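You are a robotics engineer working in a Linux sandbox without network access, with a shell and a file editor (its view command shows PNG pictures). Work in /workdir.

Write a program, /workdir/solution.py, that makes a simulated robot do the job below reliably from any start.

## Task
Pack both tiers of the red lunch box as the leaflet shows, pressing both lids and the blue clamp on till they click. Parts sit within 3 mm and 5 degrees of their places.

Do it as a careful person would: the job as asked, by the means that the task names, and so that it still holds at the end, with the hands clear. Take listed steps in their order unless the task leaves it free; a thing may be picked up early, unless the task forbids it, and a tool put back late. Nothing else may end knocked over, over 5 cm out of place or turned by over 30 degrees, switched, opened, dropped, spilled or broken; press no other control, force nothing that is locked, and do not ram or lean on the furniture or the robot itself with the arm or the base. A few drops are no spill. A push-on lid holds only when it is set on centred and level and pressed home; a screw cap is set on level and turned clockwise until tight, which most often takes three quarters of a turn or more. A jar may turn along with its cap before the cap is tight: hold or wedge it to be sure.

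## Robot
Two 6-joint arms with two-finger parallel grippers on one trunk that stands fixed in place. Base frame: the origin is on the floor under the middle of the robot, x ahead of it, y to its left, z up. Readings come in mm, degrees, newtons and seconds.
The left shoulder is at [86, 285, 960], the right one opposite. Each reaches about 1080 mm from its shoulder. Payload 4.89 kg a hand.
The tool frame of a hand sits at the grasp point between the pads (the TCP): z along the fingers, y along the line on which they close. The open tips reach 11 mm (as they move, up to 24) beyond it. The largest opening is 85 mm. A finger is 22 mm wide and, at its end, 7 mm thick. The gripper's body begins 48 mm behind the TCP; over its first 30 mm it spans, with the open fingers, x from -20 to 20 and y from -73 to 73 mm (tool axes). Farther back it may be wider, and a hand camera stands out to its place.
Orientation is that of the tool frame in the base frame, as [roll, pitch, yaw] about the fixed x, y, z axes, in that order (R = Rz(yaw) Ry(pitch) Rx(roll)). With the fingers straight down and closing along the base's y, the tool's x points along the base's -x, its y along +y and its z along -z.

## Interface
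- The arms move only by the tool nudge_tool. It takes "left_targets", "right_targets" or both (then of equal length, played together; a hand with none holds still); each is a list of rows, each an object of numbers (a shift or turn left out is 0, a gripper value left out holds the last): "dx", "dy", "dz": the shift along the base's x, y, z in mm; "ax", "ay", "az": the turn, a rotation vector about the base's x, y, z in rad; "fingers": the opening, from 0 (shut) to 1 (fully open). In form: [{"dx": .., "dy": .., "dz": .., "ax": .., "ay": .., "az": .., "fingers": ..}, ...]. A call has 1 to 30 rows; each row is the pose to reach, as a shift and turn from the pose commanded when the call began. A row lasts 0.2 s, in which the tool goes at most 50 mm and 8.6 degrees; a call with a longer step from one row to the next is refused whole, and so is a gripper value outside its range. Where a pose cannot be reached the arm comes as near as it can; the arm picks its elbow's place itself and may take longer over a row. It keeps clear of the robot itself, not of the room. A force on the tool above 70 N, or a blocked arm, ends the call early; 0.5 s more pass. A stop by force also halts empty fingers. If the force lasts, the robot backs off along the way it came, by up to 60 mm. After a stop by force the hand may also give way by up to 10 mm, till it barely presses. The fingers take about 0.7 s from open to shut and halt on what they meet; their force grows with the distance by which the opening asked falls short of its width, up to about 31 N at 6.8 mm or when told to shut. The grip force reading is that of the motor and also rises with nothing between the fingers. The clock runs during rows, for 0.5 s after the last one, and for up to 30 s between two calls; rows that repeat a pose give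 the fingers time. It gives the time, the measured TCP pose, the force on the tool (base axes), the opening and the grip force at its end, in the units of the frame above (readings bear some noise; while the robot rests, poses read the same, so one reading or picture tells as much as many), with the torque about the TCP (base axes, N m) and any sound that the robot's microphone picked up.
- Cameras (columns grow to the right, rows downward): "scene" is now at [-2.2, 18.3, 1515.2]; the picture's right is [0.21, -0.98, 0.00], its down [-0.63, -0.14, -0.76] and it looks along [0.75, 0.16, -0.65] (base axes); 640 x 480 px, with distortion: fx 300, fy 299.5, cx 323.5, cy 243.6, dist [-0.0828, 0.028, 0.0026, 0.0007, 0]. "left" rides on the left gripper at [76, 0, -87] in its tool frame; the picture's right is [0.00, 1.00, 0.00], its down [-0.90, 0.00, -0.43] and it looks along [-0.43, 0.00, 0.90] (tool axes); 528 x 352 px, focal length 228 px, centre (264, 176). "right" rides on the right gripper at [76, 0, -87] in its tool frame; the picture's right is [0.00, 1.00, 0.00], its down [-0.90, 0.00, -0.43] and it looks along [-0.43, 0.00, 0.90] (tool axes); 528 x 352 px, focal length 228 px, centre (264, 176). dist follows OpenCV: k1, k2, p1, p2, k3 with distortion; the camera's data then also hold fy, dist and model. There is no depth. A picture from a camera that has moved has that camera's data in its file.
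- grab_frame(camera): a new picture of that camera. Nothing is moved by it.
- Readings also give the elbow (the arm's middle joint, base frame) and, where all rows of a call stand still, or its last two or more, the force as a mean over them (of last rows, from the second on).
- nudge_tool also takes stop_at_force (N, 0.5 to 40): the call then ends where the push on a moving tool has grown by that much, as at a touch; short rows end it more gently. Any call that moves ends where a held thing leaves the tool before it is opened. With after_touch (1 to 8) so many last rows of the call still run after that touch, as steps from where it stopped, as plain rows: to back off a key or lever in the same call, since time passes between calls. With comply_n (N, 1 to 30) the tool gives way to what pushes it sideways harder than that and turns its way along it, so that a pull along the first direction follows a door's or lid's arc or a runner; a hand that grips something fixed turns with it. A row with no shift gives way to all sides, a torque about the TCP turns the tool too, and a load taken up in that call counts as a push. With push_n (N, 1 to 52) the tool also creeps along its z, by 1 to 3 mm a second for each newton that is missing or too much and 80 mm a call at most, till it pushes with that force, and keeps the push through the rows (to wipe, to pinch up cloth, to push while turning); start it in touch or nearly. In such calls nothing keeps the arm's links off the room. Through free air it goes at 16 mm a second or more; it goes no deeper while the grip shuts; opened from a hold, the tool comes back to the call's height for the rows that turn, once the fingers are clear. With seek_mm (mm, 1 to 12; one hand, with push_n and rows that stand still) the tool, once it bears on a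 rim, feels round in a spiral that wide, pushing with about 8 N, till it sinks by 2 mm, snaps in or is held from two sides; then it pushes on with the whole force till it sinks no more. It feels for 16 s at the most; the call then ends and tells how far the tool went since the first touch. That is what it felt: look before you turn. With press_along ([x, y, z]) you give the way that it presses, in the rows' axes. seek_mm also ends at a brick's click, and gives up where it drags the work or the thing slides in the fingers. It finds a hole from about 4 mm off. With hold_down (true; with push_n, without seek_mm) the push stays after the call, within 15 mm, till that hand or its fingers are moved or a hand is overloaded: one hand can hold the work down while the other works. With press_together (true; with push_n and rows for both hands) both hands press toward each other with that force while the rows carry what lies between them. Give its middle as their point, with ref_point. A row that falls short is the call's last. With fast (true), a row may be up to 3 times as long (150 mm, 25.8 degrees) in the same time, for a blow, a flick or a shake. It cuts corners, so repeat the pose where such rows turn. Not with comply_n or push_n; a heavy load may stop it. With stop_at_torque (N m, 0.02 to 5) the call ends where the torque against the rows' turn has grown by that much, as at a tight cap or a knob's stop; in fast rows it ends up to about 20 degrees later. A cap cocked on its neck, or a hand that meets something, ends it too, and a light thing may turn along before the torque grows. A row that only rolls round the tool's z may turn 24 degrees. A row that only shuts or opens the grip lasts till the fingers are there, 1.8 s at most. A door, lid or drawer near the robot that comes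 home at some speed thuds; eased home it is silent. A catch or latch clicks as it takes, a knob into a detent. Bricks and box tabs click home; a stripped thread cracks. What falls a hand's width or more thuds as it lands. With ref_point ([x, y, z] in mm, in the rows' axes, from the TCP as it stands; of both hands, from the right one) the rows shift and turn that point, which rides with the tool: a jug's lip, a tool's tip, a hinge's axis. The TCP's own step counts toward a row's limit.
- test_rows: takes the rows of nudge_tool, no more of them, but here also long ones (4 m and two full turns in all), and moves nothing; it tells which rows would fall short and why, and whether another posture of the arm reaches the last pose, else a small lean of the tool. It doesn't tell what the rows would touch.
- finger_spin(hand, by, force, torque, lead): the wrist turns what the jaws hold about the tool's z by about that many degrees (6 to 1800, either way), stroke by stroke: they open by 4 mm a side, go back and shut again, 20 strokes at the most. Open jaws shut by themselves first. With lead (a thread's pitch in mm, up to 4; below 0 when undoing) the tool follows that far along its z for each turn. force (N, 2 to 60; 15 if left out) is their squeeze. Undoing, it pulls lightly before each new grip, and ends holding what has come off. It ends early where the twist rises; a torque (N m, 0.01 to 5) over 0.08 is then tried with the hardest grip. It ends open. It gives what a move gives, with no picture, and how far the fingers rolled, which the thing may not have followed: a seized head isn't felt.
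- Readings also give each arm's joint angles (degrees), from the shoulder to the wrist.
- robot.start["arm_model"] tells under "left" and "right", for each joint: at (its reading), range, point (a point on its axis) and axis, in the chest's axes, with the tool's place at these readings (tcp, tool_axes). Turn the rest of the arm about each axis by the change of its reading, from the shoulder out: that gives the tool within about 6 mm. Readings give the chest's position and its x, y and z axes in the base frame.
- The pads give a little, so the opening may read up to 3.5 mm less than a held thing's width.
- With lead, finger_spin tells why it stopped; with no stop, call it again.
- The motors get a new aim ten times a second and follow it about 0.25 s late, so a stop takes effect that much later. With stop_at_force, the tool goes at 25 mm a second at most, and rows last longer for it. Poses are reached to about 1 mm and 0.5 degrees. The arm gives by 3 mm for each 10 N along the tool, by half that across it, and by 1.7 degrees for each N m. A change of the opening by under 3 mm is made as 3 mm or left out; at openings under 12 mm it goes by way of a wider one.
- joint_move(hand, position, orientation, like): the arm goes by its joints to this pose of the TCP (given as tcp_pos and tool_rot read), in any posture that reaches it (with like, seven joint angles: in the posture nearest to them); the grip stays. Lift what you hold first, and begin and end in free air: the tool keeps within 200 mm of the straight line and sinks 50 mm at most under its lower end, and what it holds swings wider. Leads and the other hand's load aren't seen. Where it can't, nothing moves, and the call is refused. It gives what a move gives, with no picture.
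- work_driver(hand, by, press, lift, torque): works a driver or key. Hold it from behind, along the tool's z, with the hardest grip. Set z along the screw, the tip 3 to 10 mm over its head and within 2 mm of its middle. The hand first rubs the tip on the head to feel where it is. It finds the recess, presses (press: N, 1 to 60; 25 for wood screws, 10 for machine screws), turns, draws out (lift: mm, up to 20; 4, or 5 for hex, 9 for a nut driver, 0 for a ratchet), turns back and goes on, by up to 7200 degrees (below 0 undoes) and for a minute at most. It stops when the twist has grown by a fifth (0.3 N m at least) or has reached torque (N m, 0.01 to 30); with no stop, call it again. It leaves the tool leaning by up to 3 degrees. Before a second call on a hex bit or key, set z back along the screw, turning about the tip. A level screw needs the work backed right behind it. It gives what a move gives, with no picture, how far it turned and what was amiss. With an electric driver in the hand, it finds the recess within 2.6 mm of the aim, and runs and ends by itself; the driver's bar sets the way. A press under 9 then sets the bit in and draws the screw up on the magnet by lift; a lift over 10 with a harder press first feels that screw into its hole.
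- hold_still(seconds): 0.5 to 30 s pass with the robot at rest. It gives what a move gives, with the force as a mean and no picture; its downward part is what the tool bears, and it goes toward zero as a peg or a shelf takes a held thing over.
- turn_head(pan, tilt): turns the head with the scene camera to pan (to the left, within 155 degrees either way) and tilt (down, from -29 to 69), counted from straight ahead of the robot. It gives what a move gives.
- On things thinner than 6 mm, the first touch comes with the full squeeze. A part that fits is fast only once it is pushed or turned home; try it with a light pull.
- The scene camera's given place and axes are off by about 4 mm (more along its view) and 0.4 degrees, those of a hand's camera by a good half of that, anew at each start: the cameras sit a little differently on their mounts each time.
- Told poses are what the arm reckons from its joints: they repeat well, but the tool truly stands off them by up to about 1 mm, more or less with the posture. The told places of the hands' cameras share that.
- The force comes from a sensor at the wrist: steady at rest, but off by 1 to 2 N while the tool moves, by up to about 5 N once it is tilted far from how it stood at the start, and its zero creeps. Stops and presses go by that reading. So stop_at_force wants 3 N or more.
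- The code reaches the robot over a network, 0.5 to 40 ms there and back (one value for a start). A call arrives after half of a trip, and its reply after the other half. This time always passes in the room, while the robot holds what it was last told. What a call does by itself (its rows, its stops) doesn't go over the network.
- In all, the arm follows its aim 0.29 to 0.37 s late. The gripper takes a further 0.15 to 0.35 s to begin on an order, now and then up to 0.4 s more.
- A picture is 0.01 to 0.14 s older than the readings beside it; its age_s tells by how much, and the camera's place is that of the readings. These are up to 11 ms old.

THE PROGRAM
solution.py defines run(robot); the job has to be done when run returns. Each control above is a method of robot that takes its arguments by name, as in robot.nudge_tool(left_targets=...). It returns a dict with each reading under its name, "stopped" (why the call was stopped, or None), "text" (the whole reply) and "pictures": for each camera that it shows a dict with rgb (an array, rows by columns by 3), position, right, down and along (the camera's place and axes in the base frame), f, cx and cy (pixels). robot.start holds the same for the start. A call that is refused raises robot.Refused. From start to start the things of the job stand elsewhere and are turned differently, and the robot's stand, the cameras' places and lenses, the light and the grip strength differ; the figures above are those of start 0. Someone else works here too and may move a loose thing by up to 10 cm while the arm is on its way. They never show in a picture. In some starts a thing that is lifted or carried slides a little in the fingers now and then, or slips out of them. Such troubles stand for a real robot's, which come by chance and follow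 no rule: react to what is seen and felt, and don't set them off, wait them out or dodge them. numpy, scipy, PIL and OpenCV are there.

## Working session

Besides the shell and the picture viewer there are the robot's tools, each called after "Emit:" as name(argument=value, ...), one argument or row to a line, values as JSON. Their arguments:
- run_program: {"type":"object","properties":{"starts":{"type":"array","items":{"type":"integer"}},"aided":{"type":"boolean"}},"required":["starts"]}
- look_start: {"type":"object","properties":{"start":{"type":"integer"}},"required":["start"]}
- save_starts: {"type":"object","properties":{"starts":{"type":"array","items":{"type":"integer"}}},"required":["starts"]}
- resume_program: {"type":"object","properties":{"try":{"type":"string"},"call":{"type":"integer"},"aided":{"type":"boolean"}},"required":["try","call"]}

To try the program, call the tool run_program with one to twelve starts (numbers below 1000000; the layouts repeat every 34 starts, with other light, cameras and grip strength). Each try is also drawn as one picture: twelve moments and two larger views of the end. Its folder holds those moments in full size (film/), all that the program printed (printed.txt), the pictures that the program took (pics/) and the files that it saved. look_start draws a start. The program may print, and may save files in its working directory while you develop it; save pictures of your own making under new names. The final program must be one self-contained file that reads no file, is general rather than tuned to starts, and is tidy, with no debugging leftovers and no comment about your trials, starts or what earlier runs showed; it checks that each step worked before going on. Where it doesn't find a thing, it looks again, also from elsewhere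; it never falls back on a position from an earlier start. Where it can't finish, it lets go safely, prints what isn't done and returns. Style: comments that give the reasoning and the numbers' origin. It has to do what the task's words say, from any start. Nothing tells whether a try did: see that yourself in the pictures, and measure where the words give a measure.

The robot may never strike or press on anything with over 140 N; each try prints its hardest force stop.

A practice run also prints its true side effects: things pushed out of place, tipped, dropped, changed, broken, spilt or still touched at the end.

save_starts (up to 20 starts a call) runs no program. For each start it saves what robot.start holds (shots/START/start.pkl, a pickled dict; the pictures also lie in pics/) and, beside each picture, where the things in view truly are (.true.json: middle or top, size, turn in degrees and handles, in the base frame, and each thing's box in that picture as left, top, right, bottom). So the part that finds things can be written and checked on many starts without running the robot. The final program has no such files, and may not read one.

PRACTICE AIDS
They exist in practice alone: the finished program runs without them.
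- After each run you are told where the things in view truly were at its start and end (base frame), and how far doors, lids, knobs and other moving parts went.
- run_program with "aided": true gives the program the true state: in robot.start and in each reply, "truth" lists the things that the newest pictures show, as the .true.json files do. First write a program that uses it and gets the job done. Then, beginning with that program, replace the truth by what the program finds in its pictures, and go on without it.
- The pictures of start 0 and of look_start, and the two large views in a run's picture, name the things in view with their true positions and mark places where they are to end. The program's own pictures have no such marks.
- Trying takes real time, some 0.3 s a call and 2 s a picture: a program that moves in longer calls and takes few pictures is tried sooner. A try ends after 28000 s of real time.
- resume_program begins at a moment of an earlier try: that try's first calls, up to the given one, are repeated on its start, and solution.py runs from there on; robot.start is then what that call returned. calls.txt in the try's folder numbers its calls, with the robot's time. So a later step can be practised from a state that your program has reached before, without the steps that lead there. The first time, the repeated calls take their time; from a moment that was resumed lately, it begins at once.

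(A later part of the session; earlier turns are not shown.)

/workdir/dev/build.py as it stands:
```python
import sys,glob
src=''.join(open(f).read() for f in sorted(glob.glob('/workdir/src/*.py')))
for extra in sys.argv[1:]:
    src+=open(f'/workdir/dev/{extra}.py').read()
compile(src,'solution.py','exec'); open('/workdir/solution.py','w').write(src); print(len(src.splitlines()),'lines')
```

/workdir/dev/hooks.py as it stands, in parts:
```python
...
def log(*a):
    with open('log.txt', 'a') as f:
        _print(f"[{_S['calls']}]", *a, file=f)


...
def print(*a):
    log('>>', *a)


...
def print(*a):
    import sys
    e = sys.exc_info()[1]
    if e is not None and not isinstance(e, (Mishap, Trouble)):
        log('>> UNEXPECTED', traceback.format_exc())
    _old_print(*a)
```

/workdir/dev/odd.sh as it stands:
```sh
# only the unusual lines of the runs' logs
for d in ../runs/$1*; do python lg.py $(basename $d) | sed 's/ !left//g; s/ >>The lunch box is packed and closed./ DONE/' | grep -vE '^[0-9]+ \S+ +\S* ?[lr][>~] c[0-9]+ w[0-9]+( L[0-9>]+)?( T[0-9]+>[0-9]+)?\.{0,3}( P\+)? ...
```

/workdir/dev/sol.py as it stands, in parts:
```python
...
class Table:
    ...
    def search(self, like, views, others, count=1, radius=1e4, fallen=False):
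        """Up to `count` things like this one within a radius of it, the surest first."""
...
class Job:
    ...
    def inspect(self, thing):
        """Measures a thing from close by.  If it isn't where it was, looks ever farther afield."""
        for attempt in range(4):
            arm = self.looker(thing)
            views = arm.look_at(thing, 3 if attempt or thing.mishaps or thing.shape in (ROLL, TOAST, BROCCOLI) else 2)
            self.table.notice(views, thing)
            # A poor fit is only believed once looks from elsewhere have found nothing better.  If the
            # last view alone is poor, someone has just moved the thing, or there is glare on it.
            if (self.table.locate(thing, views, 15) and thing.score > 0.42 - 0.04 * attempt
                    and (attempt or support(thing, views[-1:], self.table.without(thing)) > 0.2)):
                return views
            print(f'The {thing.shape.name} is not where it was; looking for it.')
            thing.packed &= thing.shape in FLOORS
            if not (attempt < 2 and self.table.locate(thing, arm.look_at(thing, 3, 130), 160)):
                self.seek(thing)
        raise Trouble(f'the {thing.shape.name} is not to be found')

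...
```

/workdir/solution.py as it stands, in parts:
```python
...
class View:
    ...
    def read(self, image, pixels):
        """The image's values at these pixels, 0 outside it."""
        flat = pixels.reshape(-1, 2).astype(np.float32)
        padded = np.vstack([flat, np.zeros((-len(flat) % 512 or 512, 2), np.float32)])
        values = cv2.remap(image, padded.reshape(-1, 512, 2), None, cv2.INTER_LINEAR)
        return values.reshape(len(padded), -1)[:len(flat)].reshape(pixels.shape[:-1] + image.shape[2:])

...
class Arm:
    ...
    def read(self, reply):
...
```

Emit:
run_program(
  starts=[193,194,195,196,197,198,199,200,201,202,203,216],
  aided=true,
)

```text
start 193: the program ran to its end; ended at 2178 s after 1159 calls; force stops 0; side effects: none; picture: runs/049_start193/film.png
truly, at the start (base frame, mm): lunch box middle [817.0, 135.0, 753.0], turned -88.0 degrees; box divider middle [700.0, 91.0, 747.0], turned -21.0 degrees; side dish tier middle [759.0, 357.0, 753.0], turned -174.0 degrees; rice roll middle [938.0, 64.0, 745.0], turned 50.0 degrees; rice roll middle [715.0, -326.0, 745.0], turned 67.0 degrees; rice roll middle [724.0, -115.0, 757.0], turned 159.0 degrees; sesame toast finger middle [918.0, -166.0, 752.0], turned 95.0 degrees; sesame toast finger middle [641.0, -126.0, 745.0], turned 148.0 degrees; salad cup middle [772.0, -15.0, 755.0], turned 29.0 degrees; stew cup middle [885.0, -333.0, 743.0], turned 167.0 degrees; omelette slice middle [929.0, 236.0, 742.0], turned 162.0 degrees; omelette slice middle [723.0, 190.0, 742.0], turned 99.0 degrees; small sausage middle [992.0, -90.0, 739.0], turned -88.0 degrees; small sausage middle [803.0, -241.0, 751.0], turned -162.0 degrees; cherry tomato middle [871.0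, -83.0, 753.0], turned -177.0 degrees; cherry tomato middle [815.0, -290.0, 753.0], turned -44.0 degrees
truly, at the end (base frame, mm): lunch box middle [817.0, 135.0, 753.0], turned -88.0 degrees; side dish tier middle [817.0, 136.0, 808.0], turned 92.0 degrees; sealing lid middle [817.0, 135.0, 781.0], turned -88.0 degrees; lunch box lid middle [817.0, 136.0, 836.0], turned 93.0 degrees; lid clamp middle [817.0, 135.0, 803.0], turned -87.0 degrees
[1158] >> The lunch box is packed and closed.

start 194: the program ran to its end; ended at 2134 s after 1103 calls; force stops 0; side effects: none; picture: runs/049_start194/film.png
truly, at the start (base frame, mm): lunch box middle [848.0, 72.0, 753.0], turned -166.0 degrees; box divider middle [608.0, 12.0, 747.0], turned 6.0 degrees; side dish tier middle [723.0, 232.0, 753.0], turned -1.0 degrees; rice roll middle [641.0, -287.0, 757.0], turned 99.0 degrees; rice roll middle [703.0, -184.0, 757.0], turned -107.0 degrees; rice roll middle [761.0, -282.0, 757.0], turned -90.0 degrees; sesame toast finger middle [845.0, -409.0, 749.0], turned 172.0 degrees; sesame toast finger middle [639.0, -433.0, 740.0], turned 130.0 degrees; salad cup middle [953.0, -164.0, 743.0], turned -4.0 degrees; stew cup middle [692.0, 1.0, 743.0], turned -44.0 degrees; omelette slice middle [877.0, -341.0, 754.0], turned -103.0 degrees; omelette slice middle [793.0, -193.0, 754.0], turned 60.0 degrees; small sausage middle [598.0, -75.0, 739.0], turned 126.0 degrees; small sausage middle [963.0, -377.0, 739.0], turned -89.0 degrees; cherry tomato middle [587.0, -163.0, 741.0], turned -62.0 degrees; cherry tomato middle [785.0, -443.0, 741.0], turned 73.0 degrees
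truly, at the end (base frame, mm): lunch box middle [808.0, 91.0, 753.0], turned -165.0 degrees; side dish tier middle [808.0, 92.0, 808.0], turned 15.0 degrees; sealing lid middle [808.0, 91.0, 781.0], turned 15.0 degrees; lunch box lid middle [808.0, 92.0, 836.0], turned 15.0 degrees; lid clamp middle [808.0, 91.0, 803.0], turned 15.0 degrees
[1102] >> The lunch box is packed and closed.

start 195: the program ran to its end; ended at 1961 s after 1047 calls; force stops 0; side effects: none; picture: runs/049_start195/film.png
truly, at the start (base frame, mm): lunch box middle [802.0, 64.0, 753.0], turned -92.0 degrees; box divider middle [981.0, 58.0, 747.0], turned -2.0 degrees; side dish tier middle [775.0, 227.0, 753.0], turned -5.0 degrees; rice roll middle [624.0, -175.0, 757.0], turned -142.0 degrees; rice roll middle [597.0, -56.0, 745.0], turned -161.0 degrees; rice roll middle [844.0, -142.0, 757.0], turned -116.0 degrees; sesame toast finger middle [897.0, -419.0, 741.0], turned 80.0 degrees; sesame toast finger middle [828.0, -266.0, 752.0], turned 94.0 degrees; salad cup middle [916.0, -57.0, 743.0], turned 48.0 degrees; stew cup middle [898.0, -272.0, 755.0], turned 64.0 degrees; omelette slice middle [766.0, -272.0, 754.0], turned 70.0 degrees; omelette slice middle [739.0, -432.0, 742.0], turned 123.0 degrees; small sausage middle [666.0, 0.0, 739.0], turned -108.0 degrees; small sausage middle [714.0, -319.0, 751.0], turned 41.0 degrees; cherry tomato middle [595.0, -388.0, 741.0], turned -37.0 degrees; cherry tomato middle [715.0, -24.0, 742.0], turned -98.0 degrees
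truly, at the end (base frame, mm): lunch box middle [801.0, 61.0, 753.0], turned -92.0 degrees; side dish tier middle [800.0, 61.0, 808.0], turned 88.0 degrees; sealing lid middle [801.0, 61.0, 781.0], turned 88.0 degrees; lunch box lid middle [800.0, 61.0, 836.0], turned -92.0 degrees; lid clamp middle [801.0, 61.0, 803.0], turned 88.0 degrees
[1046] >> The lunch box is packed and closed.

start 196: the program ran to its end; ended at 2115 s after 1104 calls; force stops 0; side effects: none; picture: runs/049_start196/film.png
truly, at the start (base frame, mm): lunch box middle [821.0, 55.0, 753.0], turned 168.0 degrees; box divider middle [659.0, 271.0, 747.0], turned -15.0 degrees; side dish tier middle [808.0, 238.0, 753.0], turned -17.0 degrees; rice roll middle [602.0, 51.0, 745.0], turned -138.0 degrees; rice roll middle [772.0, -180.0, 757.0], turned 77.0 degrees; rice roll middle [633.0, -209.0, 757.0], turned -88.0 degrees; sesame toast finger middle [862.0, -342.0, 752.0], turned -159.0 degrees; sesame toast finger middle [774.0, -110.0, 752.0], turned 146.0 degrees; salad cup middle [959.0, 193.0, 743.0], turned -123.0 degrees; stew cup middle [875.0, -172.0, 755.0], turned -33.0 degrees; omelette slice middle [945.0, 66.0, 742.0], turned -74.0 degrees; omelette slice middle [668.0, 175.0, 742.0], turned -134.0 degrees; small sausage middle [786.0, -262.0, 751.0], turned -71.0 degrees; small sausage middle [599.0, -71.0, 739.0], turned -61.0 degrees; cherry tomato middle [695.0, 2.0, 741.0], turned 70.0 degrees; cherry tomato middle [986.0, -102.0, 741.0], turned -168.0 degrees
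truly, at the end (base frame, mm): lunch box middle [801.0, 64.0, 753.0], turned 168.0 degrees; side dish tier middle [802.0, 64.0, 808.0], turned -13.0 degrees; sealing lid middle [801.0, 64.0, 781.0], turned 168.0 degrees; lunch box lid middle [802.0, 64.0, 836.0], turned -12.0 degrees; lid clamp middle [801.0, 64.0, 803.0], turned -13.0 degrees
[1103] >> The lunch box is packed and closed.

start 197: the program ran to its end; ended at 1770 s after 951 calls; force stops 0; side effects: none; picture: runs/049_start197/film.png
truly, at the start (base frame, mm): lunch box middle [777.0, 190.0, 753.0], turned -90.0 degrees; box divider middle [656.0, 224.0, 747.0], turned 178.0 degrees; side dish tier middle [779.0, 407.0, 753.0], turned 143.0 degrees; rice roll middle [907.0, -185.0, 757.0], turned 116.0 degrees; rice roll middle [754.0, -103.0, 757.0], turned -41.0 degrees; rice roll middle [887.0, 31.0, 757.0], turned 160.0 degrees; sesame toast finger middle [861.0, -42.0, 752.0], turned -103.0 degrees; sesame toast finger middle [915.0, -256.0, 749.0], turned -15.0 degrees; salad cup middle [901.0, 178.0, 743.0], turned 168.0 degrees; stew cup middle [945.0, -61.0, 743.0], turned -122.0 degrees; omelette slice middle [655.0, 18.0, 754.0], turned 24.0 degrees; omelette slice middle [738.0, -38.0, 754.0], turned -79.0 degrees; small sausage middle [681.0, -188.0, 751.0], turned 89.0 degrees; small sausage middle [594.0, -240.0, 739.0], turned 105.0 degrees; cherry tomato middle [593.0, -113.0, 741.0], turned 170.0 degrees; cherry tomato middle [594.0, 133.0, 741.0], turned -49.0 degrees
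truly, at the end (base frame, mm): lunch box middle [778.0, 190.0, 753.0], turned -90.0 degrees; side dish tier middle [777.0, 190.0, 808.0], turned -90.0 degrees; sealing lid middle [778.0, 190.0, 781.0], turned 90.0 degrees; lunch box lid middle [777.0, 190.0, 836.0], turned -90.0 degrees; lid clamp middle [778.0, 190.0, 803.0], turned 90.0 degrees
[950] >> The lunch box is packed and closed.

start 198: the program ran to its end; ended at 2248 s after 1197 calls; force stops 0; side effects: none; picture: runs/049_start198/film.png
truly, at the start (base frame, mm): lunch box middle [877.0, 95.0, 753.0], turned 52.0 degrees; box divider middle [708.0, 102.0, 747.0], turned 119.0 degrees; side dish tier middle [815.0, 330.0, 753.0], turned 172.0 degrees; rice roll middle [894.0, -53.0, 757.0], turned 98.0 degrees; rice roll middle [698.0, -105.0, 757.0], turned 84.0 degrees; rice roll middle [953.0, -113.0, 745.0], turned -102.0 degrees; sesame toast finger middle [772.0, -113.0, 752.0], turned 107.0 degrees; sesame toast finger middle [852.0, -395.0, 740.0], turned 81.0 degrees; salad cup middle [605.0, 66.0, 743.0], turned -1.0 degrees; stew cup middle [678.0, -342.0, 755.0], turned -63.0 degrees; omelette slice middle [719.0, -39.0, 754.0], turned -174.0 degrees; omelette slice middle [834.0, -319.0, 754.0], turned -16.0 degrees; small sausage middle [602.0, -49.0, 739.0], turned 95.0 degrees; small sausage middle [783.0, -214.0, 751.0], turned -112.0 degrees; cherry tomato middle [903.0, -222.0, 753.0], turned -111.0 degrees; cherry tomato middle [755.0, -389.0, 741.0], turned 72.0 degrees
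truly, at the end (base frame, mm): lunch box middle [849.0, 115.0, 753.0], turned 67.0 degrees; side dish tier middle [848.0, 115.0, 808.0], turned -113.0 degrees; sealing lid middle [849.0, 115.0, 781.0], turned 67.0 degrees; lunch box lid middle [848.0, 115.0, 836.0], turned 67.0 degrees; lid clamp middle [849.0, 115.0, 803.0], turned 67.0 degrees
[1196] >> The lunch box is packed and closed.

start 199: the program ran to its end; ended at 2117 s after 1108 calls; force stops 0; side effects: none; picture: runs/049_start199/film.png
truly, at the start (base frame, mm): lunch box middle [846.0, 108.0, 753.0], turned 73.0 degrees; box divider middle [668.0, 66.0, 747.0], turned -87.0 degrees; side dish tier middle [829.0, 314.0, 753.0], turned 4.0 degrees; rice roll middle [591.0, -219.0, 746.0], turned 155.0 degrees; rice roll middle [665.0, -382.0, 745.0], turned -56.0 degrees; rice roll middle [697.0, -131.0, 757.0], turned 99.0 degrees; sesame toast finger middle [767.0, -247.0, 752.0], turned -94.0 degrees; sesame toast finger middle [654.0, -1.0, 740.0], turned 127.0 degrees; salad cup middle [668.0, -215.0, 755.0], turned -45.0 degrees; stew cup middle [727.0, -40.0, 755.0], turned -98.0 degrees; omelette slice middle [598.0, -305.0, 748.0], turned 12.0 degrees; omelette slice middle [710.0, 180.0, 742.0], turned -82.0 degrees; small sausage middle [962.0, 63.0, 739.0], turned 81.0 degrees; small sausage middle [603.0, -78.0, 745.0], turned -151.0 degrees; cherry tomato middle [958.0, -161.0, 741.0], turned 63.0 degrees; cherry tomato middle [910.0, -317.0, 753.0], turned 169.0 degrees
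truly, at the end (base frame, mm): lunch box middle [849.0, 110.0, 753.0], turned 73.0 degrees; side dish tier middle [848.0, 110.0, 808.0], turned -107.0 degrees; sealing lid middle [849.0, 110.0, 781.0], turned -107.0 degrees; lunch box lid middle [848.0, 110.0, 836.0], turned -107.0 degrees; lid clamp middle [849.0, 110.0, 803.0], turned -107.0 degrees
[1107] >> The lunch box is packed and closed.

start 200: the program ran to its end; ended at 2048 s after 1084 calls; force stops 0; side effects: none; picture: runs/049_start200/film.png
truly, at the start (base frame, mm): lunch box middle [807.0, 185.0, 753.0], turned 90.0 degrees; box divider middle [634.0, 178.0, 747.0], turned 154.0 degrees; side dish tier middle [826.0, 380.0, 753.0], turned 11.0 degrees; rice roll middle [622.0, 43.0, 757.0], turned -49.0 degrees; rice roll middle [937.0, -153.0, 752.0], turned 86.0 degrees; rice roll middle [681.0, -31.0, 757.0], turned 128.0 degrees; sesame toast finger middle [706.0, -160.0, 752.0], turned 106.0 degrees; sesame toast finger middle [869.0, 4.0, 752.0], turned 94.0 degrees; salad cup middle [952.0, -39.0, 743.0], turned 23.0 degrees; stew cup middle [820.0, -302.0, 743.0], turned 58.0 degrees; omelette slice middle [968.0, 270.0, 742.0], turned -82.0 degrees; omelette slice middle [779.0, -169.0, 754.0], turned 16.0 degrees; small sausage middle [704.0, 76.0, 747.0], turned -69.0 degrees; small sausage middle [932.0, 92.0, 739.0], turned 164.0 degrees; cherry tomato middle [815.0, 21.0, 753.0], turned 167.0 degrees; cherry tomato middle [595.0, -91.0, 741.0], turned 141.0 degrees
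truly, at the end (base frame, mm): lunch box middle [809.0, 185.0, 753.0], turned 90.0 degrees; side dish tier middle [809.0, 186.0, 808.0], turned 90.0 degrees; sealing lid middle [809.0, 185.0, 781.0], turned -90.0 degrees; lunch box lid middle [809.0, 186.0, 836.0], turned -90.0 degrees; lid clamp middle [809.0, 185.0, 803.0], turned -90.0 degrees
[1083] >> The lunch box is packed and closed.

start 201: the program ran to its end; ended at 2192 s after 1150 calls; force stops 0; side effects: none; picture: runs/049_start201/film.png
truly, at the start (base frame, mm): lunch box middle [847.0, 116.0, 753.0], turned 96.0 degrees; box divider middle [744.0, 129.0, 747.0], turned 19.0 degrees; side dish tier middle [679.0, 304.0, 753.0], turned -4.0 degrees; rice roll middle [648.0, 35.0, 745.0], turned -31.0 degrees; rice roll middle [738.0, -205.0, 757.0], turned 60.0 degrees; rice roll middle [592.0, -363.0, 745.0], turned -9.0 degrees; sesame toast finger middle [889.0, -241.0, 752.0], turned -107.0 degrees; sesame toast finger middle [697.0, -41.0, 752.0], turned 67.0 degrees; salad cup middle [814.0, -127.0, 755.0], turned -59.0 degrees; stew cup middle [954.0, -139.0, 743.0], turned -58.0 degrees; omelette slice middle [873.0, -166.0, 754.0], turned -88.0 degrees; omelette slice middle [810.0, -315.0, 754.0], turned -19.0 degrees; small sausage middle [888.0, -370.0, 742.0], turned 58.0 degrees; small sausage middle [819.0, -220.0, 751.0], turned -95.0 degrees; cherry tomato middle [915.0, -42.0, 753.0], turned -152.0 degrees; cherry tomato middle [717.0, -383.0, 741.0], turned 23.0 degrees
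truly, at the end (base frame, mm): lunch box middle [834.0, 134.0, 753.0], turned 96.0 degrees; side dish tier middle [834.0, 134.0, 808.0], turned 96.0 degrees; sealing lid middle [834.0, 134.0, 781.0], turned 96.0 degrees; lunch box lid middle [834.0, 134.0, 836.0], turned -83.0 degrees; lid clamp middle [834.0, 134.0, 803.0], turned 96.0 degrees
[1149] >> The lunch box is packed and closed.

start 202: the program ran to its end; ended at 2015 s after 1126 calls; force stops 0; side effects: none; picture: runs/049_start202/film.png
truly, at the start (base frame, mm): lunch box middle [793.0, 8.0, 753.0], turned -90.0 degrees; box divider middle [650.0, 154.0, 747.0], turned 89.0 degrees; side dish tier middle [816.0, 188.0, 753.0], turned 6.0 degrees; rice roll middle [644.0, 73.0, 745.0], turned -120.0 degrees; rice roll middle [876.0, -115.0, 745.0], turned -90.0 degrees; rice roll middle [873.0, -345.0, 757.0], turned 137.0 degrees; sesame toast finger middle [952.0, -326.0, 740.0], turned -84.0 degrees; sesame toast finger middle [755.0, -366.0, 752.0], turned 98.0 degrees; salad cup middle [669.0, -89.0, 743.0], turned -51.0 degrees; stew cup middle [909.0, 3.0, 743.0], turned -41.0 degrees; omelette slice middle [583.0, -311.0, 742.0], turned 82.0 degrees; omelette slice middle [633.0, -246.0, 754.0], turned -105.0 degrees; small sausage middle [593.0, -83.0, 739.0], turned 38.0 degrees; small sausage middle [674.0, -363.0, 751.0], turned -130.0 degrees; cherry tomato middle [815.0, -335.0, 753.0], turned 24.0 degrees; cherry tomato middle [888.0, -204.0, 753.0], turned 76.0 degrees
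truly, at the end (base frame, mm): lunch box middle [795.0, 5.0, 753.0], turned -90.0 degrees; side dish tier middle [794.0, 5.0, 808.0], turned 90.0 degrees; sealing lid middle [795.0, 5.0, 781.0], turned 90.0 degrees; lunch box lid middle [794.0, 5.0, 836.0], turned 90.0 degrees; lid clamp middle [795.0, 5.0, 803.0], turned -90.0 degrees
[1125] >> The lunch box is packed and closed.

start 203: the program ran to its end; ended at 2202 s after 1142 calls; force stops 0; side effects: none; picture: runs/049_start203/film.png
truly, at the start (base frame, mm): lunch box middle [809.0, 110.0, 753.0], turned 92.0 degrees; box divider middle [687.0, 95.0, 747.0], turned 78.0 degrees; side dish tier middle [835.0, 287.0, 753.0], turned 4.0 degrees; rice roll middle [798.0, -304.0, 757.0], turned -172.0 degrees; rice roll middle [869.0, -313.0, 757.0], turned -87.0 degrees; rice roll middle [914.0, -222.0, 757.0], turned 43.0 degrees; sesame toast finger middle [649.0, -309.0, 741.0], turned 179.0 degrees; sesame toast finger middle [722.0, -333.0, 752.0], turned 29.0 degrees; salad cup middle [965.0, -360.0, 751.0], turned 86.0 degrees; stew cup middle [825.0, -403.0, 743.0], turned 43.0 degrees; omelette slice middle [922.0, 194.0, 742.0], turned 148.0 degrees; omelette slice middle [805.0, -198.0, 754.0], turned 142.0 degrees; small sausage middle [665.0, -385.0, 739.0], turned 107.0 degrees; small sausage middle [648.0, -21.0, 739.0], turned 114.0 degrees; cherry tomato middle [785.0, -12.0, 742.0], turned 161.0 degrees; cherry tomato middle [1018.0, -194.0, 741.0], turned 139.0 degrees
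truly, at the end (base frame, mm): lunch box middle [809.0, 110.0, 753.0], turned 92.0 degrees; side dish tier middle [809.0, 110.0, 808.0], turned 92.0 degrees; sealing lid middle [809.0, 110.0, 781.0], turned -88.0 degrees; lunch box lid middle [809.0, 110.0, 836.0], turned -88.0 degrees; lid clamp middle [809.0, 110.0, 803.0], turned -88.0 degrees
[1141] >> The lunch box is packed and closed.

start 216: the program ran to its end; ended at 2087 s after 1064 calls; force stops 0; side effects: none; picture: runs/049_start216/film.png
truly, at the start (base frame, mm): lunch box middle [907.0, 83.0, 753.0], turned -1.0 degrees; box divider middle [627.0, 255.0, 747.0], turned 127.0 degrees; side dish tier middle [799.0, 246.0, 753.0], turned -15.0 degrees; rice roll middle [918.0, -279.0, 757.0], turned 4.0 degrees; rice roll middle [706.0, -319.0, 757.0], turned -20.0 degrees; rice roll middle [661.0, 20.0, 745.0], turned -32.0 degrees; sesame toast finger middle [633.0, -272.0, 752.0], turned -99.0 degrees; sesame toast finger middle [627.0, -391.0, 740.0], turned -113.0 degrees; salad cup middle [648.0, -63.0, 755.0], turned 73.0 degrees; stew cup middle [890.0, -118.0, 755.0], turned -152.0 degrees; omelette slice middle [758.0, -387.0, 742.0], turned -94.0 degrees; omelette slice middle [685.0, 132.0, 742.0], turned 7.0 degrees; small sausage middle [957.0, -181.0, 739.0], turned -174.0 degrees; small sausage middle [744.0, -77.0, 751.0], turned 125.0 degrees; cherry tomato middle [769.0, 3.0, 741.0], turned -93.0 degrees; cherry tomato middle [831.0, -12.0, 741.0], turned -114.0 degrees
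truly, at the end (base frame, mm): lunch box middle [820.0, 103.0, 753.0], turned -1.0 degrees; side dish tier middle [820.0, 102.0, 808.0], turned -2.0 degrees; sealing lid middle [820.0, 103.0, 781.0], turned 178.0 degrees; lunch box lid middle [820.0, 102.0, 836.0], turned -2.0 degrees; lid clamp middle [820.0, 103.0, 803.0], turned 178.0 degrees
[1063] >> The lunch box is packed and closed.
```

```bash
cd /workdir/dev; grep -h "UNEXPECTED\|DRAG\|SHOVE" ../runs/049*/log.txt | head; bash odd.sh 049 | grep -v "^END\|DONE$" | grep "==\|>>" | sed 's/the held thing left the too*l*//; s/was stopped in row//; s/is not where it was; looking for it/NW/g' | cut -c1-120 | tr '\n' '|' | cut -c1-2500; echo; cat > st_final.py <<'EOF'
# true offsets at the last accepted check of every part
import sys,glob,re,numpy as np
for d in sorted(glob.glob(f'/workdir/runs/{sys.argv[1]}*')):
    w=[]
    for l in open(d+'/log.txt'):
        m=re.search(r'check (.+?) ok .*TRUE \[(.*?)\] tilt (\d+)',l)
        if m:
            v=np.array(m[2].split(),float); r=np.hypot(*v[:2])
            if r<50: w.append((round(r,1),m[1]))
            if int(m[3])>4 and m[1] not in('tomato','sausage'): print('TILT',l.strip())
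    print(d[-3:],max(w),end='; ')
EOF
python st_final.py 049; echo; python st_final.py 048
```

```text
[680] >> SHOVE sausage [0. 1. 0.]
== 049_start193|== 049_start194|136 rice  l> ok (-0.7,-0.2,t0) >>The rice roll NW.|== 049_start195|805 brocc r> ! thud stopped in ro >>the right arm  9 (right hand):  >>The broccoli NW.|== 049_start196|134 rice  l> ok (0.5,0.6,t0) >>The rice roll NW.|641 omele l> ok (0.2,0.9,t0) >>SHOVE sausage [0. 1. 0.]|== 049_start197|== 049_start198|== 049_start199|== 049_start200|== 049_start201|== 049_start202|325 toast r> >>the toast finger has slipped out of the hand.|== 049_start203|471 upper l> >>the upper tier does not sit in the hand as it should.|== 049_start216|

193 (np.float64(1.6), 'toast finger'); 194 (np.float64(1.3), 'rice roll'); 195 (np.float64(1.4), 'tomato'); 196 (np.float64(2.2), 'toast finger'); 197 (np.float64(1.7), 'omelette slice'); 198 (np.float64(1.7), 'toast finger'); 199 (np.float64(2.0), 'tomato'); 200 (np.float64(1.2), 'toast finger'); 201 (np.float64(1.9), 'stew cup'); 202 (np.float64(1.6), 'sausage'); 203 (np.float64(1.6), 'rice roll'); 216 (np.float64(2.0), 'tomato'); 
182 (np.float64(1.6), 'toast finger'); 183 (np.float64(1.4), 'tomato'); 184 (np.float64(1.6), 'divider'); 185 (np.float64(1.5), 'rice roll'); TILT [697]   check omelette slice ok [-0. -0. -0.] turn 1.2 TRUE [ 0.  -0.4 -0. ] tilt 180
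186 (np.float64(1.6), 'toast finger'); 187 (np.float64(1.7), 'toast finger'); 188 (np.float64(1.6), 'sausage'); 189 (np.float64(2.0), 'tomato'); 190 (np.float64(2.1), 'tomato'); 191 (np.float64(2.1), 'tomato'); 192 (np.float64(1.8), 'stew cup'); 210 (np.float64(1.4), 'stew cup'); 
```

```bash
cd /workdir/dev && python build.py && wc -l /workdir/solution.py && grep -n -i -E "truth|open\(|pickle|\.save|imwrite|hook" /workdir/solution.py | head; md5sum /workdir/solution.py; python -c "import ast;ast.parse(open('/workdir/solution.py').read())"; ls /workdir /workdir/runs | tail -30
```

```text
2399 lines
2399 /workdir/solution.py
696d38b44dc8560aec651f5fbc24123f  /workdir/solution.py
044_start179
044_start180
044_start181
045_start171
046_start171
047_start171
048_start182
048_start183
048_start184
048_start185
048_start186
048_start187
048_start188
048_start189
048_start190
048_start191
048_start192
048_start210
049_start193
049_start194
049_start195
049_start196
049_start197
049_start198
049_start199
049_start200
049_start201
049_start202
049_start203
049_start216
```

Emit:
run_program(
  starts=[220,221,222,223,224,225,226,227,228,229,230,231],
)

```text
start 220: the program ran to its end; ended at 1924 s after 1000 calls; force stops 0; side effects: none; picture: runs/050_start220/film.png
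truly, at the start (base frame, mm): lunch box middle [730.0, 122.0, 753.0], turned 0.0 degrees; box divider middle [611.0, 276.0, 747.0], turned 176.0 degrees; side dish tier middle [781.0, 283.0, 753.0], turned 2.0 degrees; rice roll middle [707.0, -357.0, 749.0], turned 17.0 degrees; rice roll middle [736.0, 24.0, 746.0], turned -96.0 degrees; rice roll middle [803.0, -359.0, 745.0], turned 71.0 degrees; sesame toast finger middle [876.0, -241.0, 752.0], turned 86.0 degrees; sesame toast finger middle [713.0, -75.0, 752.0], turned -108.0 degrees; salad cup middle [960.0, -63.0, 751.0], turned -67.0 degrees; stew cup middle [907.0, 43.0, 743.0], turned -96.0 degrees; omelette slice middle [616.0, -178.0, 748.0], turned 127.0 degrees; omelette slice middle [677.0, 9.0, 740.0], turned 160.0 degrees; small sausage middle [630.0, -374.0, 739.0], turned 145.0 degrees; small sausage middle [795.0, -277.0, 751.0], turned 114.0 degrees; cherry tomato middle [585.0, 50.0, 741.0], turned -101.0 degrees; cherry tomato middle [931.0, -202.0, 753.0], turned 104.0 degrees
truly, at the end (base frame, mm): lunch box middle [731.0, 122.0, 753.0], turned 0.0 degrees; side dish tier middle [731.0, 122.0, 808.0], turned 0.0 degrees; sealing lid middle [731.0, 122.0, 781.0], turned -180.0 degrees; lunch box lid middle [731.0, 122.0, 836.0], turned 180.0 degrees; lid clamp middle [731.0, 122.0, 803.0], turned 0.0 degrees
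The lunch box is packed and closed.

start 221: the program ran to its end; ended at 2022 s after 1039 calls; force stops 0; side effects: none; picture: runs/050_start221/film.png
truly, at the start (base frame, mm): lunch box middle [777.0, 116.0, 753.0], turned -94.0 degrees; box divider middle [648.0, 129.0, 747.0], turned -88.0 degrees; side dish tier middle [800.0, 280.0, 753.0], turned 0.0 degrees; rice roll middle [803.0, -153.0, 757.0], turned -134.0 degrees; rice roll middle [635.0, 21.0, 745.0], turned -154.0 degrees; rice roll middle [667.0, -402.0, 745.0], turned 57.0 degrees; sesame toast finger middle [600.0, -173.0, 747.0], turned 84.0 degrees; sesame toast finger middle [886.0, -337.0, 752.0], turned 24.0 degrees; salad cup middle [935.0, -253.0, 751.0], turned -25.0 degrees; stew cup middle [604.0, -257.0, 750.0], turned 80.0 degrees; omelette slice middle [879.0, 56.0, 742.0], turned -88.0 degrees; omelette slice middle [836.0, -227.0, 754.0], turned -72.0 degrees; small sausage middle [690.0, -237.0, 751.0], turned 113.0 degrees; small sausage middle [968.0, -32.0, 739.0], turned -136.0 degrees; cherry tomato middle [713.0, -318.0, 753.0], turned 90.0 degrees; cherry tomato middle [798.0, -391.0, 741.0], turned -40.0 degrees
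truly, at the end (base frame, mm): lunch box middle [778.0, 116.0, 753.0], turned -94.0 degrees; side dish tier middle [777.0, 116.0, 808.0], turned -95.0 degrees; sealing lid middle [778.0, 116.0, 781.0], turned -95.0 degrees; lunch box lid middle [777.0, 116.0, 836.0], turned 85.0 degrees; lid clamp middle [778.0, 116.0, 803.0], turned 85.0 degrees
Trying again: the white lid has gone from under the hand.
The white lid is not where it was; looking for it.
Trying again: the tomato has slipped out of the hand.
The lunch box is packed and closed.

start 222: the program ran to its end; ended at 2190 s after 1141 calls; force stops 0; side effects: none; picture: runs/050_start222/film.png
truly, at the start (base frame, mm): lunch box middle [774.0, 40.0, 753.0], turned -4.0 degrees; box divider middle [642.0, 145.0, 747.0], turned 99.0 degrees; side dish tier middle [858.0, 245.0, 753.0], turned 86.0 degrees; rice roll middle [851.0, -250.0, 757.0], turned -67.0 degrees; rice roll middle [613.0, -126.0, 757.0], turned -131.0 degrees; rice roll middle [616.0, 66.0, 745.0], turned 92.0 degrees; sesame toast finger middle [616.0, -21.0, 746.0], turned 14.0 degrees; sesame toast finger middle [684.0, -252.0, 752.0], turned -63.0 degrees; salad cup middle [903.0, -111.0, 755.0], turned 152.0 degrees; stew cup middle [927.0, -209.0, 750.0], turned 172.0 degrees; omelette slice middle [757.0, -222.0, 754.0], turned 152.0 degrees; omelette slice middle [914.0, 33.0, 742.0], turned -9.0 degrees; small sausage middle [891.0, -317.0, 751.0], turned 164.0 degrees; small sausage middle [672.0, -339.0, 751.0], turned -143.0 degrees; cherry tomato middle [750.0, -100.0, 753.0], turned -103.0 degrees; cherry tomato middle [934.0, -260.0, 741.0], turned -98.0 degrees
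truly, at the end (base frame, mm): lunch box middle [800.0, 77.0, 753.0], turned -3.0 degrees; side dish tier middle [800.0, 76.0, 808.0], turned -3.0 degrees; sealing lid middle [800.0, 77.0, 781.0], turned -3.0 degrees; lunch box lid middle [800.0, 76.0, 836.0], turned -3.0 degrees; lid clamp middle [800.0, 77.0, 803.0], turned -3.0 degrees
The lunch box is packed and closed.

start 223: the program ran to its end; ended at 2114 s after 1054 calls; force stops 0; side effects: none; picture: runs/050_start223/film.png
truly, at the start (base frame, mm): lunch box middle [779.0, -7.0, 753.0], turned -93.0 degrees; box divider middle [610.0, 55.0, 747.0], turned 161.0 degrees; side dish tier middle [798.0, 195.0, 753.0], turned 10.0 degrees; rice roll middle [749.0, -252.0, 757.0], turned -159.0 degrees; rice roll middle [624.0, -328.0, 757.0], turned 21.0 degrees; rice roll middle [889.0, -369.0, 757.0], turned -78.0 degrees; sesame toast finger middle [643.0, -492.0, 740.0], turned 179.0 degrees; sesame toast finger middle [779.0, -488.0, 740.0], turned -52.0 degrees; salad cup middle [970.0, -297.0, 743.0], turned 83.0 degrees; stew cup middle [671.0, -423.0, 755.0], turned -23.0 degrees; omelette slice middle [757.0, -313.0, 754.0], turned 175.0 degrees; omelette slice middle [921.0, -28.0, 742.0], turned -54.0 degrees; small sausage middle [967.0, -123.0, 739.0], turned -70.0 degrees; small sausage middle [912.0, 45.0, 739.0], turned 160.0 degrees; cherry tomato middle [886.0, -425.0, 753.0], turned 13.0 degrees; cherry tomato middle [589.0, -223.0, 741.0], turned 104.0 degrees
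truly, at the end (base frame, mm): lunch box middle [780.0, -8.0, 753.0], turned -94.0 degrees; side dish tier middle [780.0, -8.0, 808.0], turned -94.0 degrees; sealing lid middle [780.0, -8.0, 781.0], turned -94.0 degrees; lunch box lid middle [780.0, -8.0, 836.0], turned -94.0 degrees; lid clamp middle [780.0, -8.0, 803.0], turned 86.0 degrees
Trying again: the rice roll has gone from under the hand.
The rice roll is not where it was; looking for it.
Trying again: the left arm was stopped in row 6 (left hand): the held thing left the tool; the commanded pose is now the measured one.
Trying again: the tomato has slipped out of the hand.
The lunch box is packed and closed.

start 224: the program ran to its end; ended at 2005 s after 1022 calls; force stops 0; side effects: none; picture: runs/050_start224/film.png
truly, at the start (base frame, mm): lunch box middle [770.0, 140.0, 753.0], turned -95.0 degrees; box divider middle [667.0, 197.0, 747.0], turned -2.0 degrees; side dish tier middle [795.0, 345.0, 753.0], turned 2.0 degrees; rice roll middle [958.0, -130.0, 745.0], turned -178.0 degrees; rice roll middle [645.0, -278.0, 757.0], turned -30.0 degrees; rice roll middle [748.0, -315.0, 752.0], turned -178.0 degrees; sesame toast finger middle [946.0, -200.0, 747.0], turned -123.0 degrees; sesame toast finger middle [887.0, -261.0, 752.0], turned -77.0 degrees; salad cup middle [960.0, -18.0, 743.0], turned -139.0 degrees; stew cup middle [891.0, -131.0, 755.0], turned -138.0 degrees; omelette slice middle [941.0, 139.0, 742.0], turned 53.0 degrees; omelette slice middle [865.0, 128.0, 742.0], turned 87.0 degrees; small sausage middle [601.0, 120.0, 739.0], turned 175.0 degrees; small sausage middle [716.0, -153.0, 751.0], turned 112.0 degrees; cherry tomato middle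 [749.0, -236.0, 753.0], turned -168.0 degrees; cherry tomato middle [765.0, 16.0, 753.0], turned -66.0 degrees
truly, at the end (base frame, mm): lunch box middle [772.0, 140.0, 753.0], turned -94.0 degrees; side dish tier middle [772.0, 141.0, 808.0], turned -95.0 degrees; sealing lid middle [772.0, 140.0, 781.0], turned 86.0 degrees; lunch box lid middle [772.0, 141.0, 836.0], turned 86.0 degrees; lid clamp middle [772.0, 140.0, 803.0], turned -94.0 degrees
The omelette slice is not where it was; looking for it.
The lunch box is packed and closed.

start 225: the program ran to its end; ended at 1921 s after 1002 calls; force stops 0; side effects: none; picture: runs/050_start225/film.png
truly, at the start (base frame, mm): lunch box middle [769.0, 190.0, 753.0], turned 3.0 degrees; box divider middle [617.0, 217.0, 747.0], turned -47.0 degrees; side dish tier middle [809.0, 341.0, 753.0], turned -12.0 degrees; rice roll middle [787.0, 51.0, 745.0], turned 63.0 degrees; rice roll middle [636.0, 65.0, 745.0], turned -164.0 degrees; rice roll middle [816.0, -20.0, 757.0], turned -75.0 degrees; sesame toast finger middle [719.0, -201.0, 752.0], turned 48.0 degrees; sesame toast finger middle [602.0, -319.0, 740.0], turned -19.0 degrees; salad cup middle [950.0, -44.0, 743.0], turned -45.0 degrees; stew cup middle [775.0, -322.0, 743.0], turned 163.0 degrees; omelette slice middle [936.0, -126.0, 750.0], turned -153.0 degrees; omelette slice middle [593.0, 118.0, 742.0], turned -176.0 degrees; small sausage middle [963.0, 29.0, 739.0], turned -139.0 degrees; small sausage middle [703.0, 58.0, 739.0], turned 177.0 degrees; cherry tomato middle [586.0, -213.0, 741.0], turned -78.0 degrees; cherry tomato middle [583.0, -84.0, 741.0], turned -31.0 degrees
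truly, at the end (base frame, mm): lunch box middle [773.0, 190.0, 753.0], turned 4.0 degrees; side dish tier middle [773.0, 190.0, 808.0], turned 3.0 degrees; sealing lid middle [773.0, 190.0, 781.0], turned -177.0 degrees; lunch box lid middle [773.0, 190.0, 836.0], turned 3.0 degrees; lid clamp middle [773.0, 190.0, 803.0], turned 4.0 degrees
Trying again: the broccoli cannot be gripped.
The lunch box is packed and closed.

start 226: the program ran to its end; ended at 2329 s after 1163 calls; force stops 0; side effects: none; picture: runs/050_start226/film.png
truly, at the start (base frame, mm): lunch box middle [787.0, 93.0, 753.0], turned -81.0 degrees; box divider middle [673.0, 133.0, 747.0], turned -15.0 degrees; side dish tier middle [849.0, 302.0, 753.0], turned -104.0 degrees; rice roll middle [665.0, -12.0, 751.0], turned 8.0 degrees; rice roll middle [726.0, -225.0, 757.0], turned 143.0 degrees; rice roll middle [612.0, -274.0, 745.0], turned 141.0 degrees; sesame toast finger middle [798.0, -71.0, 752.0], turned 20.0 degrees; sesame toast finger middle [781.0, -403.0, 740.0], turned 141.0 degrees; salad cup middle [603.0, 76.0, 743.0], turned 89.0 degrees; stew cup middle [915.0, 69.0, 743.0], turned -145.0 degrees; omelette slice middle [879.0, -371.0, 748.0], turned 75.0 degrees; omelette slice middle [822.0, -346.0, 754.0], turned -13.0 degrees; small sausage middle [856.0, -68.0, 751.0], turned -123.0 degrees; small sausage middle [839.0, -254.0, 751.0], turned -19.0 degrees; cherry tomato middle [740.0, -92.0, 753.0], turned -177.0 degrees; cherry tomato middle [951.0, -295.0, 753.0], turned -141.0 degrees
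truly, at the end (base frame, mm): lunch box middle [787.0, 90.0, 753.0], turned -82.0 degrees; side dish tier middle [787.0, 90.0, 808.0], turned 98.0 degrees; sealing lid middle [787.0, 90.0, 781.0], turned 98.0 degrees; lunch box lid middle [787.0, 90.0, 836.0], turned 98.0 degrees; lid clamp middle [787.0, 90.0, 803.0], turned -82.0 degrees
The rice roll is not where it was; looking for it.
Trying again: the left arm was stopped in row 3 (left hand): the held thing left the tool; the commanded pose is now the measured one.
The lunch box is packed and closed.

start 227: the program ran to its end; ended at 2367 s after 1216 calls; force stops 0; side effects: none; picture: runs/050_start227/film.png
truly, at the start (base frame, mm): lunch box middle [817.0, 135.0, 753.0], turned -88.0 degrees; box divider middle [700.0, 91.0, 747.0], turned -21.0 degrees; side dish tier middle [759.0, 357.0, 753.0], turned -174.0 degrees; rice roll middle [938.0, 64.0, 745.0], turned 50.0 degrees; rice roll middle [715.0, -326.0, 745.0], turned 67.0 degrees; rice roll middle [724.0, -115.0, 757.0], turned 159.0 degrees; sesame toast finger middle [918.0, -166.0, 752.0], turned 95.0 degrees; sesame toast finger middle [641.0, -127.0, 745.0], turned 148.0 degrees; salad cup middle [772.0, -15.0, 755.0], turned 29.0 degrees; stew cup middle [885.0, -333.0, 743.0], turned 167.0 degrees; omelette slice middle [929.0, 236.0, 742.0], turned 162.0 degrees; omelette slice middle [723.0, 190.0, 742.0], turned 99.0 degrees; small sausage middle [992.0, -90.0, 739.0], turned -88.0 degrees; small sausage middle [803.0, -241.0, 751.0], turned -162.0 degrees; cherry tomato middle [871.0, -83.0, 753.0], turned -177.0 degrees; cherry tomato middle [815.0, -290.0, 753.0], turned -44.0 degrees
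truly, at the end (base frame, mm): lunch box middle [817.0, 135.0, 753.0], turned -89.0 degrees; side dish tier middle [816.0, 135.0, 808.0], turned 91.0 degrees; sealing lid middle [817.0, 135.0, 781.0], turned -89.0 degrees; lunch box lid middle [816.0, 135.0, 836.0], turned 91.0 degrees; lid clamp middle [817.0, 135.0, 803.0], turned -89.0 degrees
Trying again: the rice roll has gone from under the hand.
The rice roll is not where it was; looking for it.
The lunch box is packed and closed.

start 228: the program ran to its end; ended at 2058 s after 1050 calls; force stops 0; side effects: none; picture: runs/050_start228/film.png
truly, at the start (base frame, mm): lunch box middle [848.0, 72.0, 753.0], turned -166.0 degrees; box divider middle [608.0, 12.0, 747.0], turned 6.0 degrees; side dish tier middle [723.0, 232.0, 753.0], turned -1.0 degrees; rice roll middle [641.0, -287.0, 757.0], turned 99.0 degrees; rice roll middle [703.0, -184.0, 757.0], turned -107.0 degrees; rice roll middle [761.0, -282.0, 757.0], turned -90.0 degrees; sesame toast finger middle [845.0, -409.0, 749.0], turned 172.0 degrees; sesame toast finger middle [639.0, -433.0, 740.0], turned 130.0 degrees; salad cup middle [953.0, -164.0, 743.0], turned -4.0 degrees; stew cup middle [692.0, 1.0, 743.0], turned -44.0 degrees; omelette slice middle [877.0, -341.0, 754.0], turned -103.0 degrees; omelette slice middle [793.0, -193.0, 754.0], turned 60.0 degrees; small sausage middle [598.0, -75.0, 739.0], turned 126.0 degrees; small sausage middle [963.0, -377.0, 739.0], turned -89.0 degrees; cherry tomato middle [587.0, -163.0, 741.0], turned -62.0 degrees; cherry tomato middle [785.0, -443.0, 741.0], turned 73.0 degrees
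truly, at the end (base frame, mm): lunch box middle [807.0, 90.0, 753.0], turned -166.0 degrees; side dish tier middle [807.0, 90.0, 808.0], turned 14.0 degrees; sealing lid middle [807.0, 90.0, 781.0], turned 14.0 degrees; lunch box lid middle [807.0, 90.0, 836.0], turned 14.0 degrees; lid clamp middle [807.0, 90.0, 803.0], turned 15.0 degrees
The lunch box is packed and closed.

start 229: the program ran to its end; ended at 2109 s after 1041 calls; force stops 0; side effects: none; picture: runs/050_start229/film.png
truly, at the start (base frame, mm): lunch box middle [802.0, 64.0, 753.0], turned -92.0 degrees; box divider middle [981.0, 58.0, 747.0], turned -2.0 degrees; side dish tier middle [775.0, 226.0, 753.0], turned -5.0 degrees; rice roll middle [624.0, -175.0, 757.0], turned -142.0 degrees; rice roll middle [597.0, -57.0, 745.0], turned -161.0 degrees; rice roll middle [844.0, -142.0, 757.0], turned -116.0 degrees; sesame toast finger middle [897.0, -420.0, 741.0], turned 80.0 degrees; sesame toast finger middle [828.0, -266.0, 752.0], turned 94.0 degrees; salad cup middle [915.0, -58.0, 743.0], turned 48.0 degrees; stew cup middle [898.0, -272.0, 755.0], turned 64.0 degrees; omelette slice middle [766.0, -273.0, 754.0], turned 70.0 degrees; omelette slice middle [739.0, -432.0, 742.0], turned 123.0 degrees; small sausage middle [666.0, 0.0, 739.0], turned -108.0 degrees; small sausage middle [714.0, -319.0, 751.0], turned 41.0 degrees; cherry tomato middle [595.0, -389.0, 741.0], turned -37.0 degrees; cherry tomato middle [715.0, -24.0, 742.0], turned -98.0 degrees
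truly, at the end (base frame, mm): lunch box middle [803.0, 63.0, 753.0], turned -92.0 degrees; side dish tier middle [803.0, 63.0, 808.0], turned -92.0 degrees; sealing lid middle [803.0, 63.0, 781.0], turned 88.0 degrees; lunch box lid middle [803.0, 63.0, 836.0], turned -92.0 degrees; lid clamp middle [803.0, 63.0, 803.0], turned 88.0 degrees
The tomato is not where it was; looking for it.
The lunch box is packed and closed.

start 230: the program ran to its end; ended at 2094 s after 1021 calls; force stops 0; side effects: none; picture: runs/050_start230/film.png
truly, at the start (base frame, mm): lunch box middle [821.0, 55.0, 753.0], turned 168.0 degrees; box divider middle [659.0, 271.0, 747.0], turned -15.0 degrees; side dish tier middle [808.0, 238.0, 753.0], turned -17.0 degrees; rice roll middle [602.0, 51.0, 745.0], turned -138.0 degrees; rice roll middle [772.0, -180.0, 757.0], turned 77.0 degrees; rice roll middle [633.0, -209.0, 757.0], turned -88.0 degrees; sesame toast finger middle [862.0, -342.0, 752.0], turned -159.0 degrees; sesame toast finger middle [774.0, -110.0, 752.0], turned 146.0 degrees; salad cup middle [959.0, 193.0, 743.0], turned -123.0 degrees; stew cup middle [875.0, -172.0, 755.0], turned -33.0 degrees; omelette slice middle [945.0, 66.0, 742.0], turned -74.0 degrees; omelette slice middle [668.0, 175.0, 742.0], turned -134.0 degrees; small sausage middle [786.0, -262.0, 751.0], turned -71.0 degrees; small sausage middle [599.0, -71.0, 739.0], turned -61.0 degrees; cherry tomato middle [695.0, 2.0, 741.0], turned 70.0 degrees; cherry tomato middle [986.0, -102.0, 741.0], turned -168.0 degrees
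truly, at the end (base frame, mm): lunch box middle [759.0, 68.0, 753.0], turned 168.0 degrees; side dish tier middle [759.0, 68.0, 808.0], turned -12.0 degrees; sealing lid middle [759.0, 68.0, 781.0], turned 168.0 degrees; lunch box lid middle [759.0, 68.0, 836.0], turned -12.0 degrees; lid clamp middle [759.0, 68.0, 803.0], turned -12.0 degrees
Trying again: the right hand met something that has been moved.
Trying again: the tomato cannot be gripped.
Trying again: the tomato cannot be gripped.
Trying again: the tomato cannot be gripped.
Trying again: the tomato cannot be gripped.
The lunch box is packed and closed.

start 231: the program ran to its end; ended at 1985 s after 1030 calls; force stops 0; side effects: none; picture: runs/050_start231/film.png
truly, at the start (base frame, mm): lunch box middle [777.0, 190.0, 753.0], turned -90.0 degrees; box divider middle [656.0, 224.0, 747.0], turned 178.0 degrees; side dish tier middle [779.0, 407.0, 753.0], turned 143.0 degrees; rice roll middle [907.0, -185.0, 757.0], turned 116.0 degrees; rice roll middle [754.0, -103.0, 757.0], turned -41.0 degrees; rice roll middle [887.0, 31.0, 757.0], turned 160.0 degrees; sesame toast finger middle [861.0, -42.0, 752.0], turned -103.0 degrees; sesame toast finger middle [915.0, -256.0, 749.0], turned -15.0 degrees; salad cup middle [901.0, 178.0, 743.0], turned 168.0 degrees; stew cup middle [945.0, -61.0, 743.0], turned -122.0 degrees; omelette slice middle [655.0, 18.0, 754.0], turned 24.0 degrees; omelette slice middle [738.0, -38.0, 754.0], turned -79.0 degrees; small sausage middle [681.0, -188.0, 751.0], turned 89.0 degrees; small sausage middle [594.0, -240.0, 739.0], turned 105.0 degrees; cherry tomato middle [593.0, -113.0, 741.0], turned 170.0 degrees; cherry tomato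 middle [594.0, 133.0, 741.0], turned -49.0 degrees
truly, at the end (base frame, mm): lunch box middle [777.0, 190.0, 753.0], turned -90.0 degrees; side dish tier middle [777.0, 189.0, 808.0], turned -90.0 degrees; sealing lid middle [777.0, 190.0, 781.0], turned 90.0 degrees; lunch box lid middle [777.0, 189.0, 836.0], turned -90.0 degrees; lid clamp middle [777.0, 190.0, 803.0], turned 90.0 degrees
The rice roll is not where it was; looking for it.
Trying again: the white lid does not sit in the hand as it should.
Trying again: the left arm was stopped in row 4 (left hand): the held thing left the tool; the commanded pose is now the measured one.
The lunch box is packed and closed.
```

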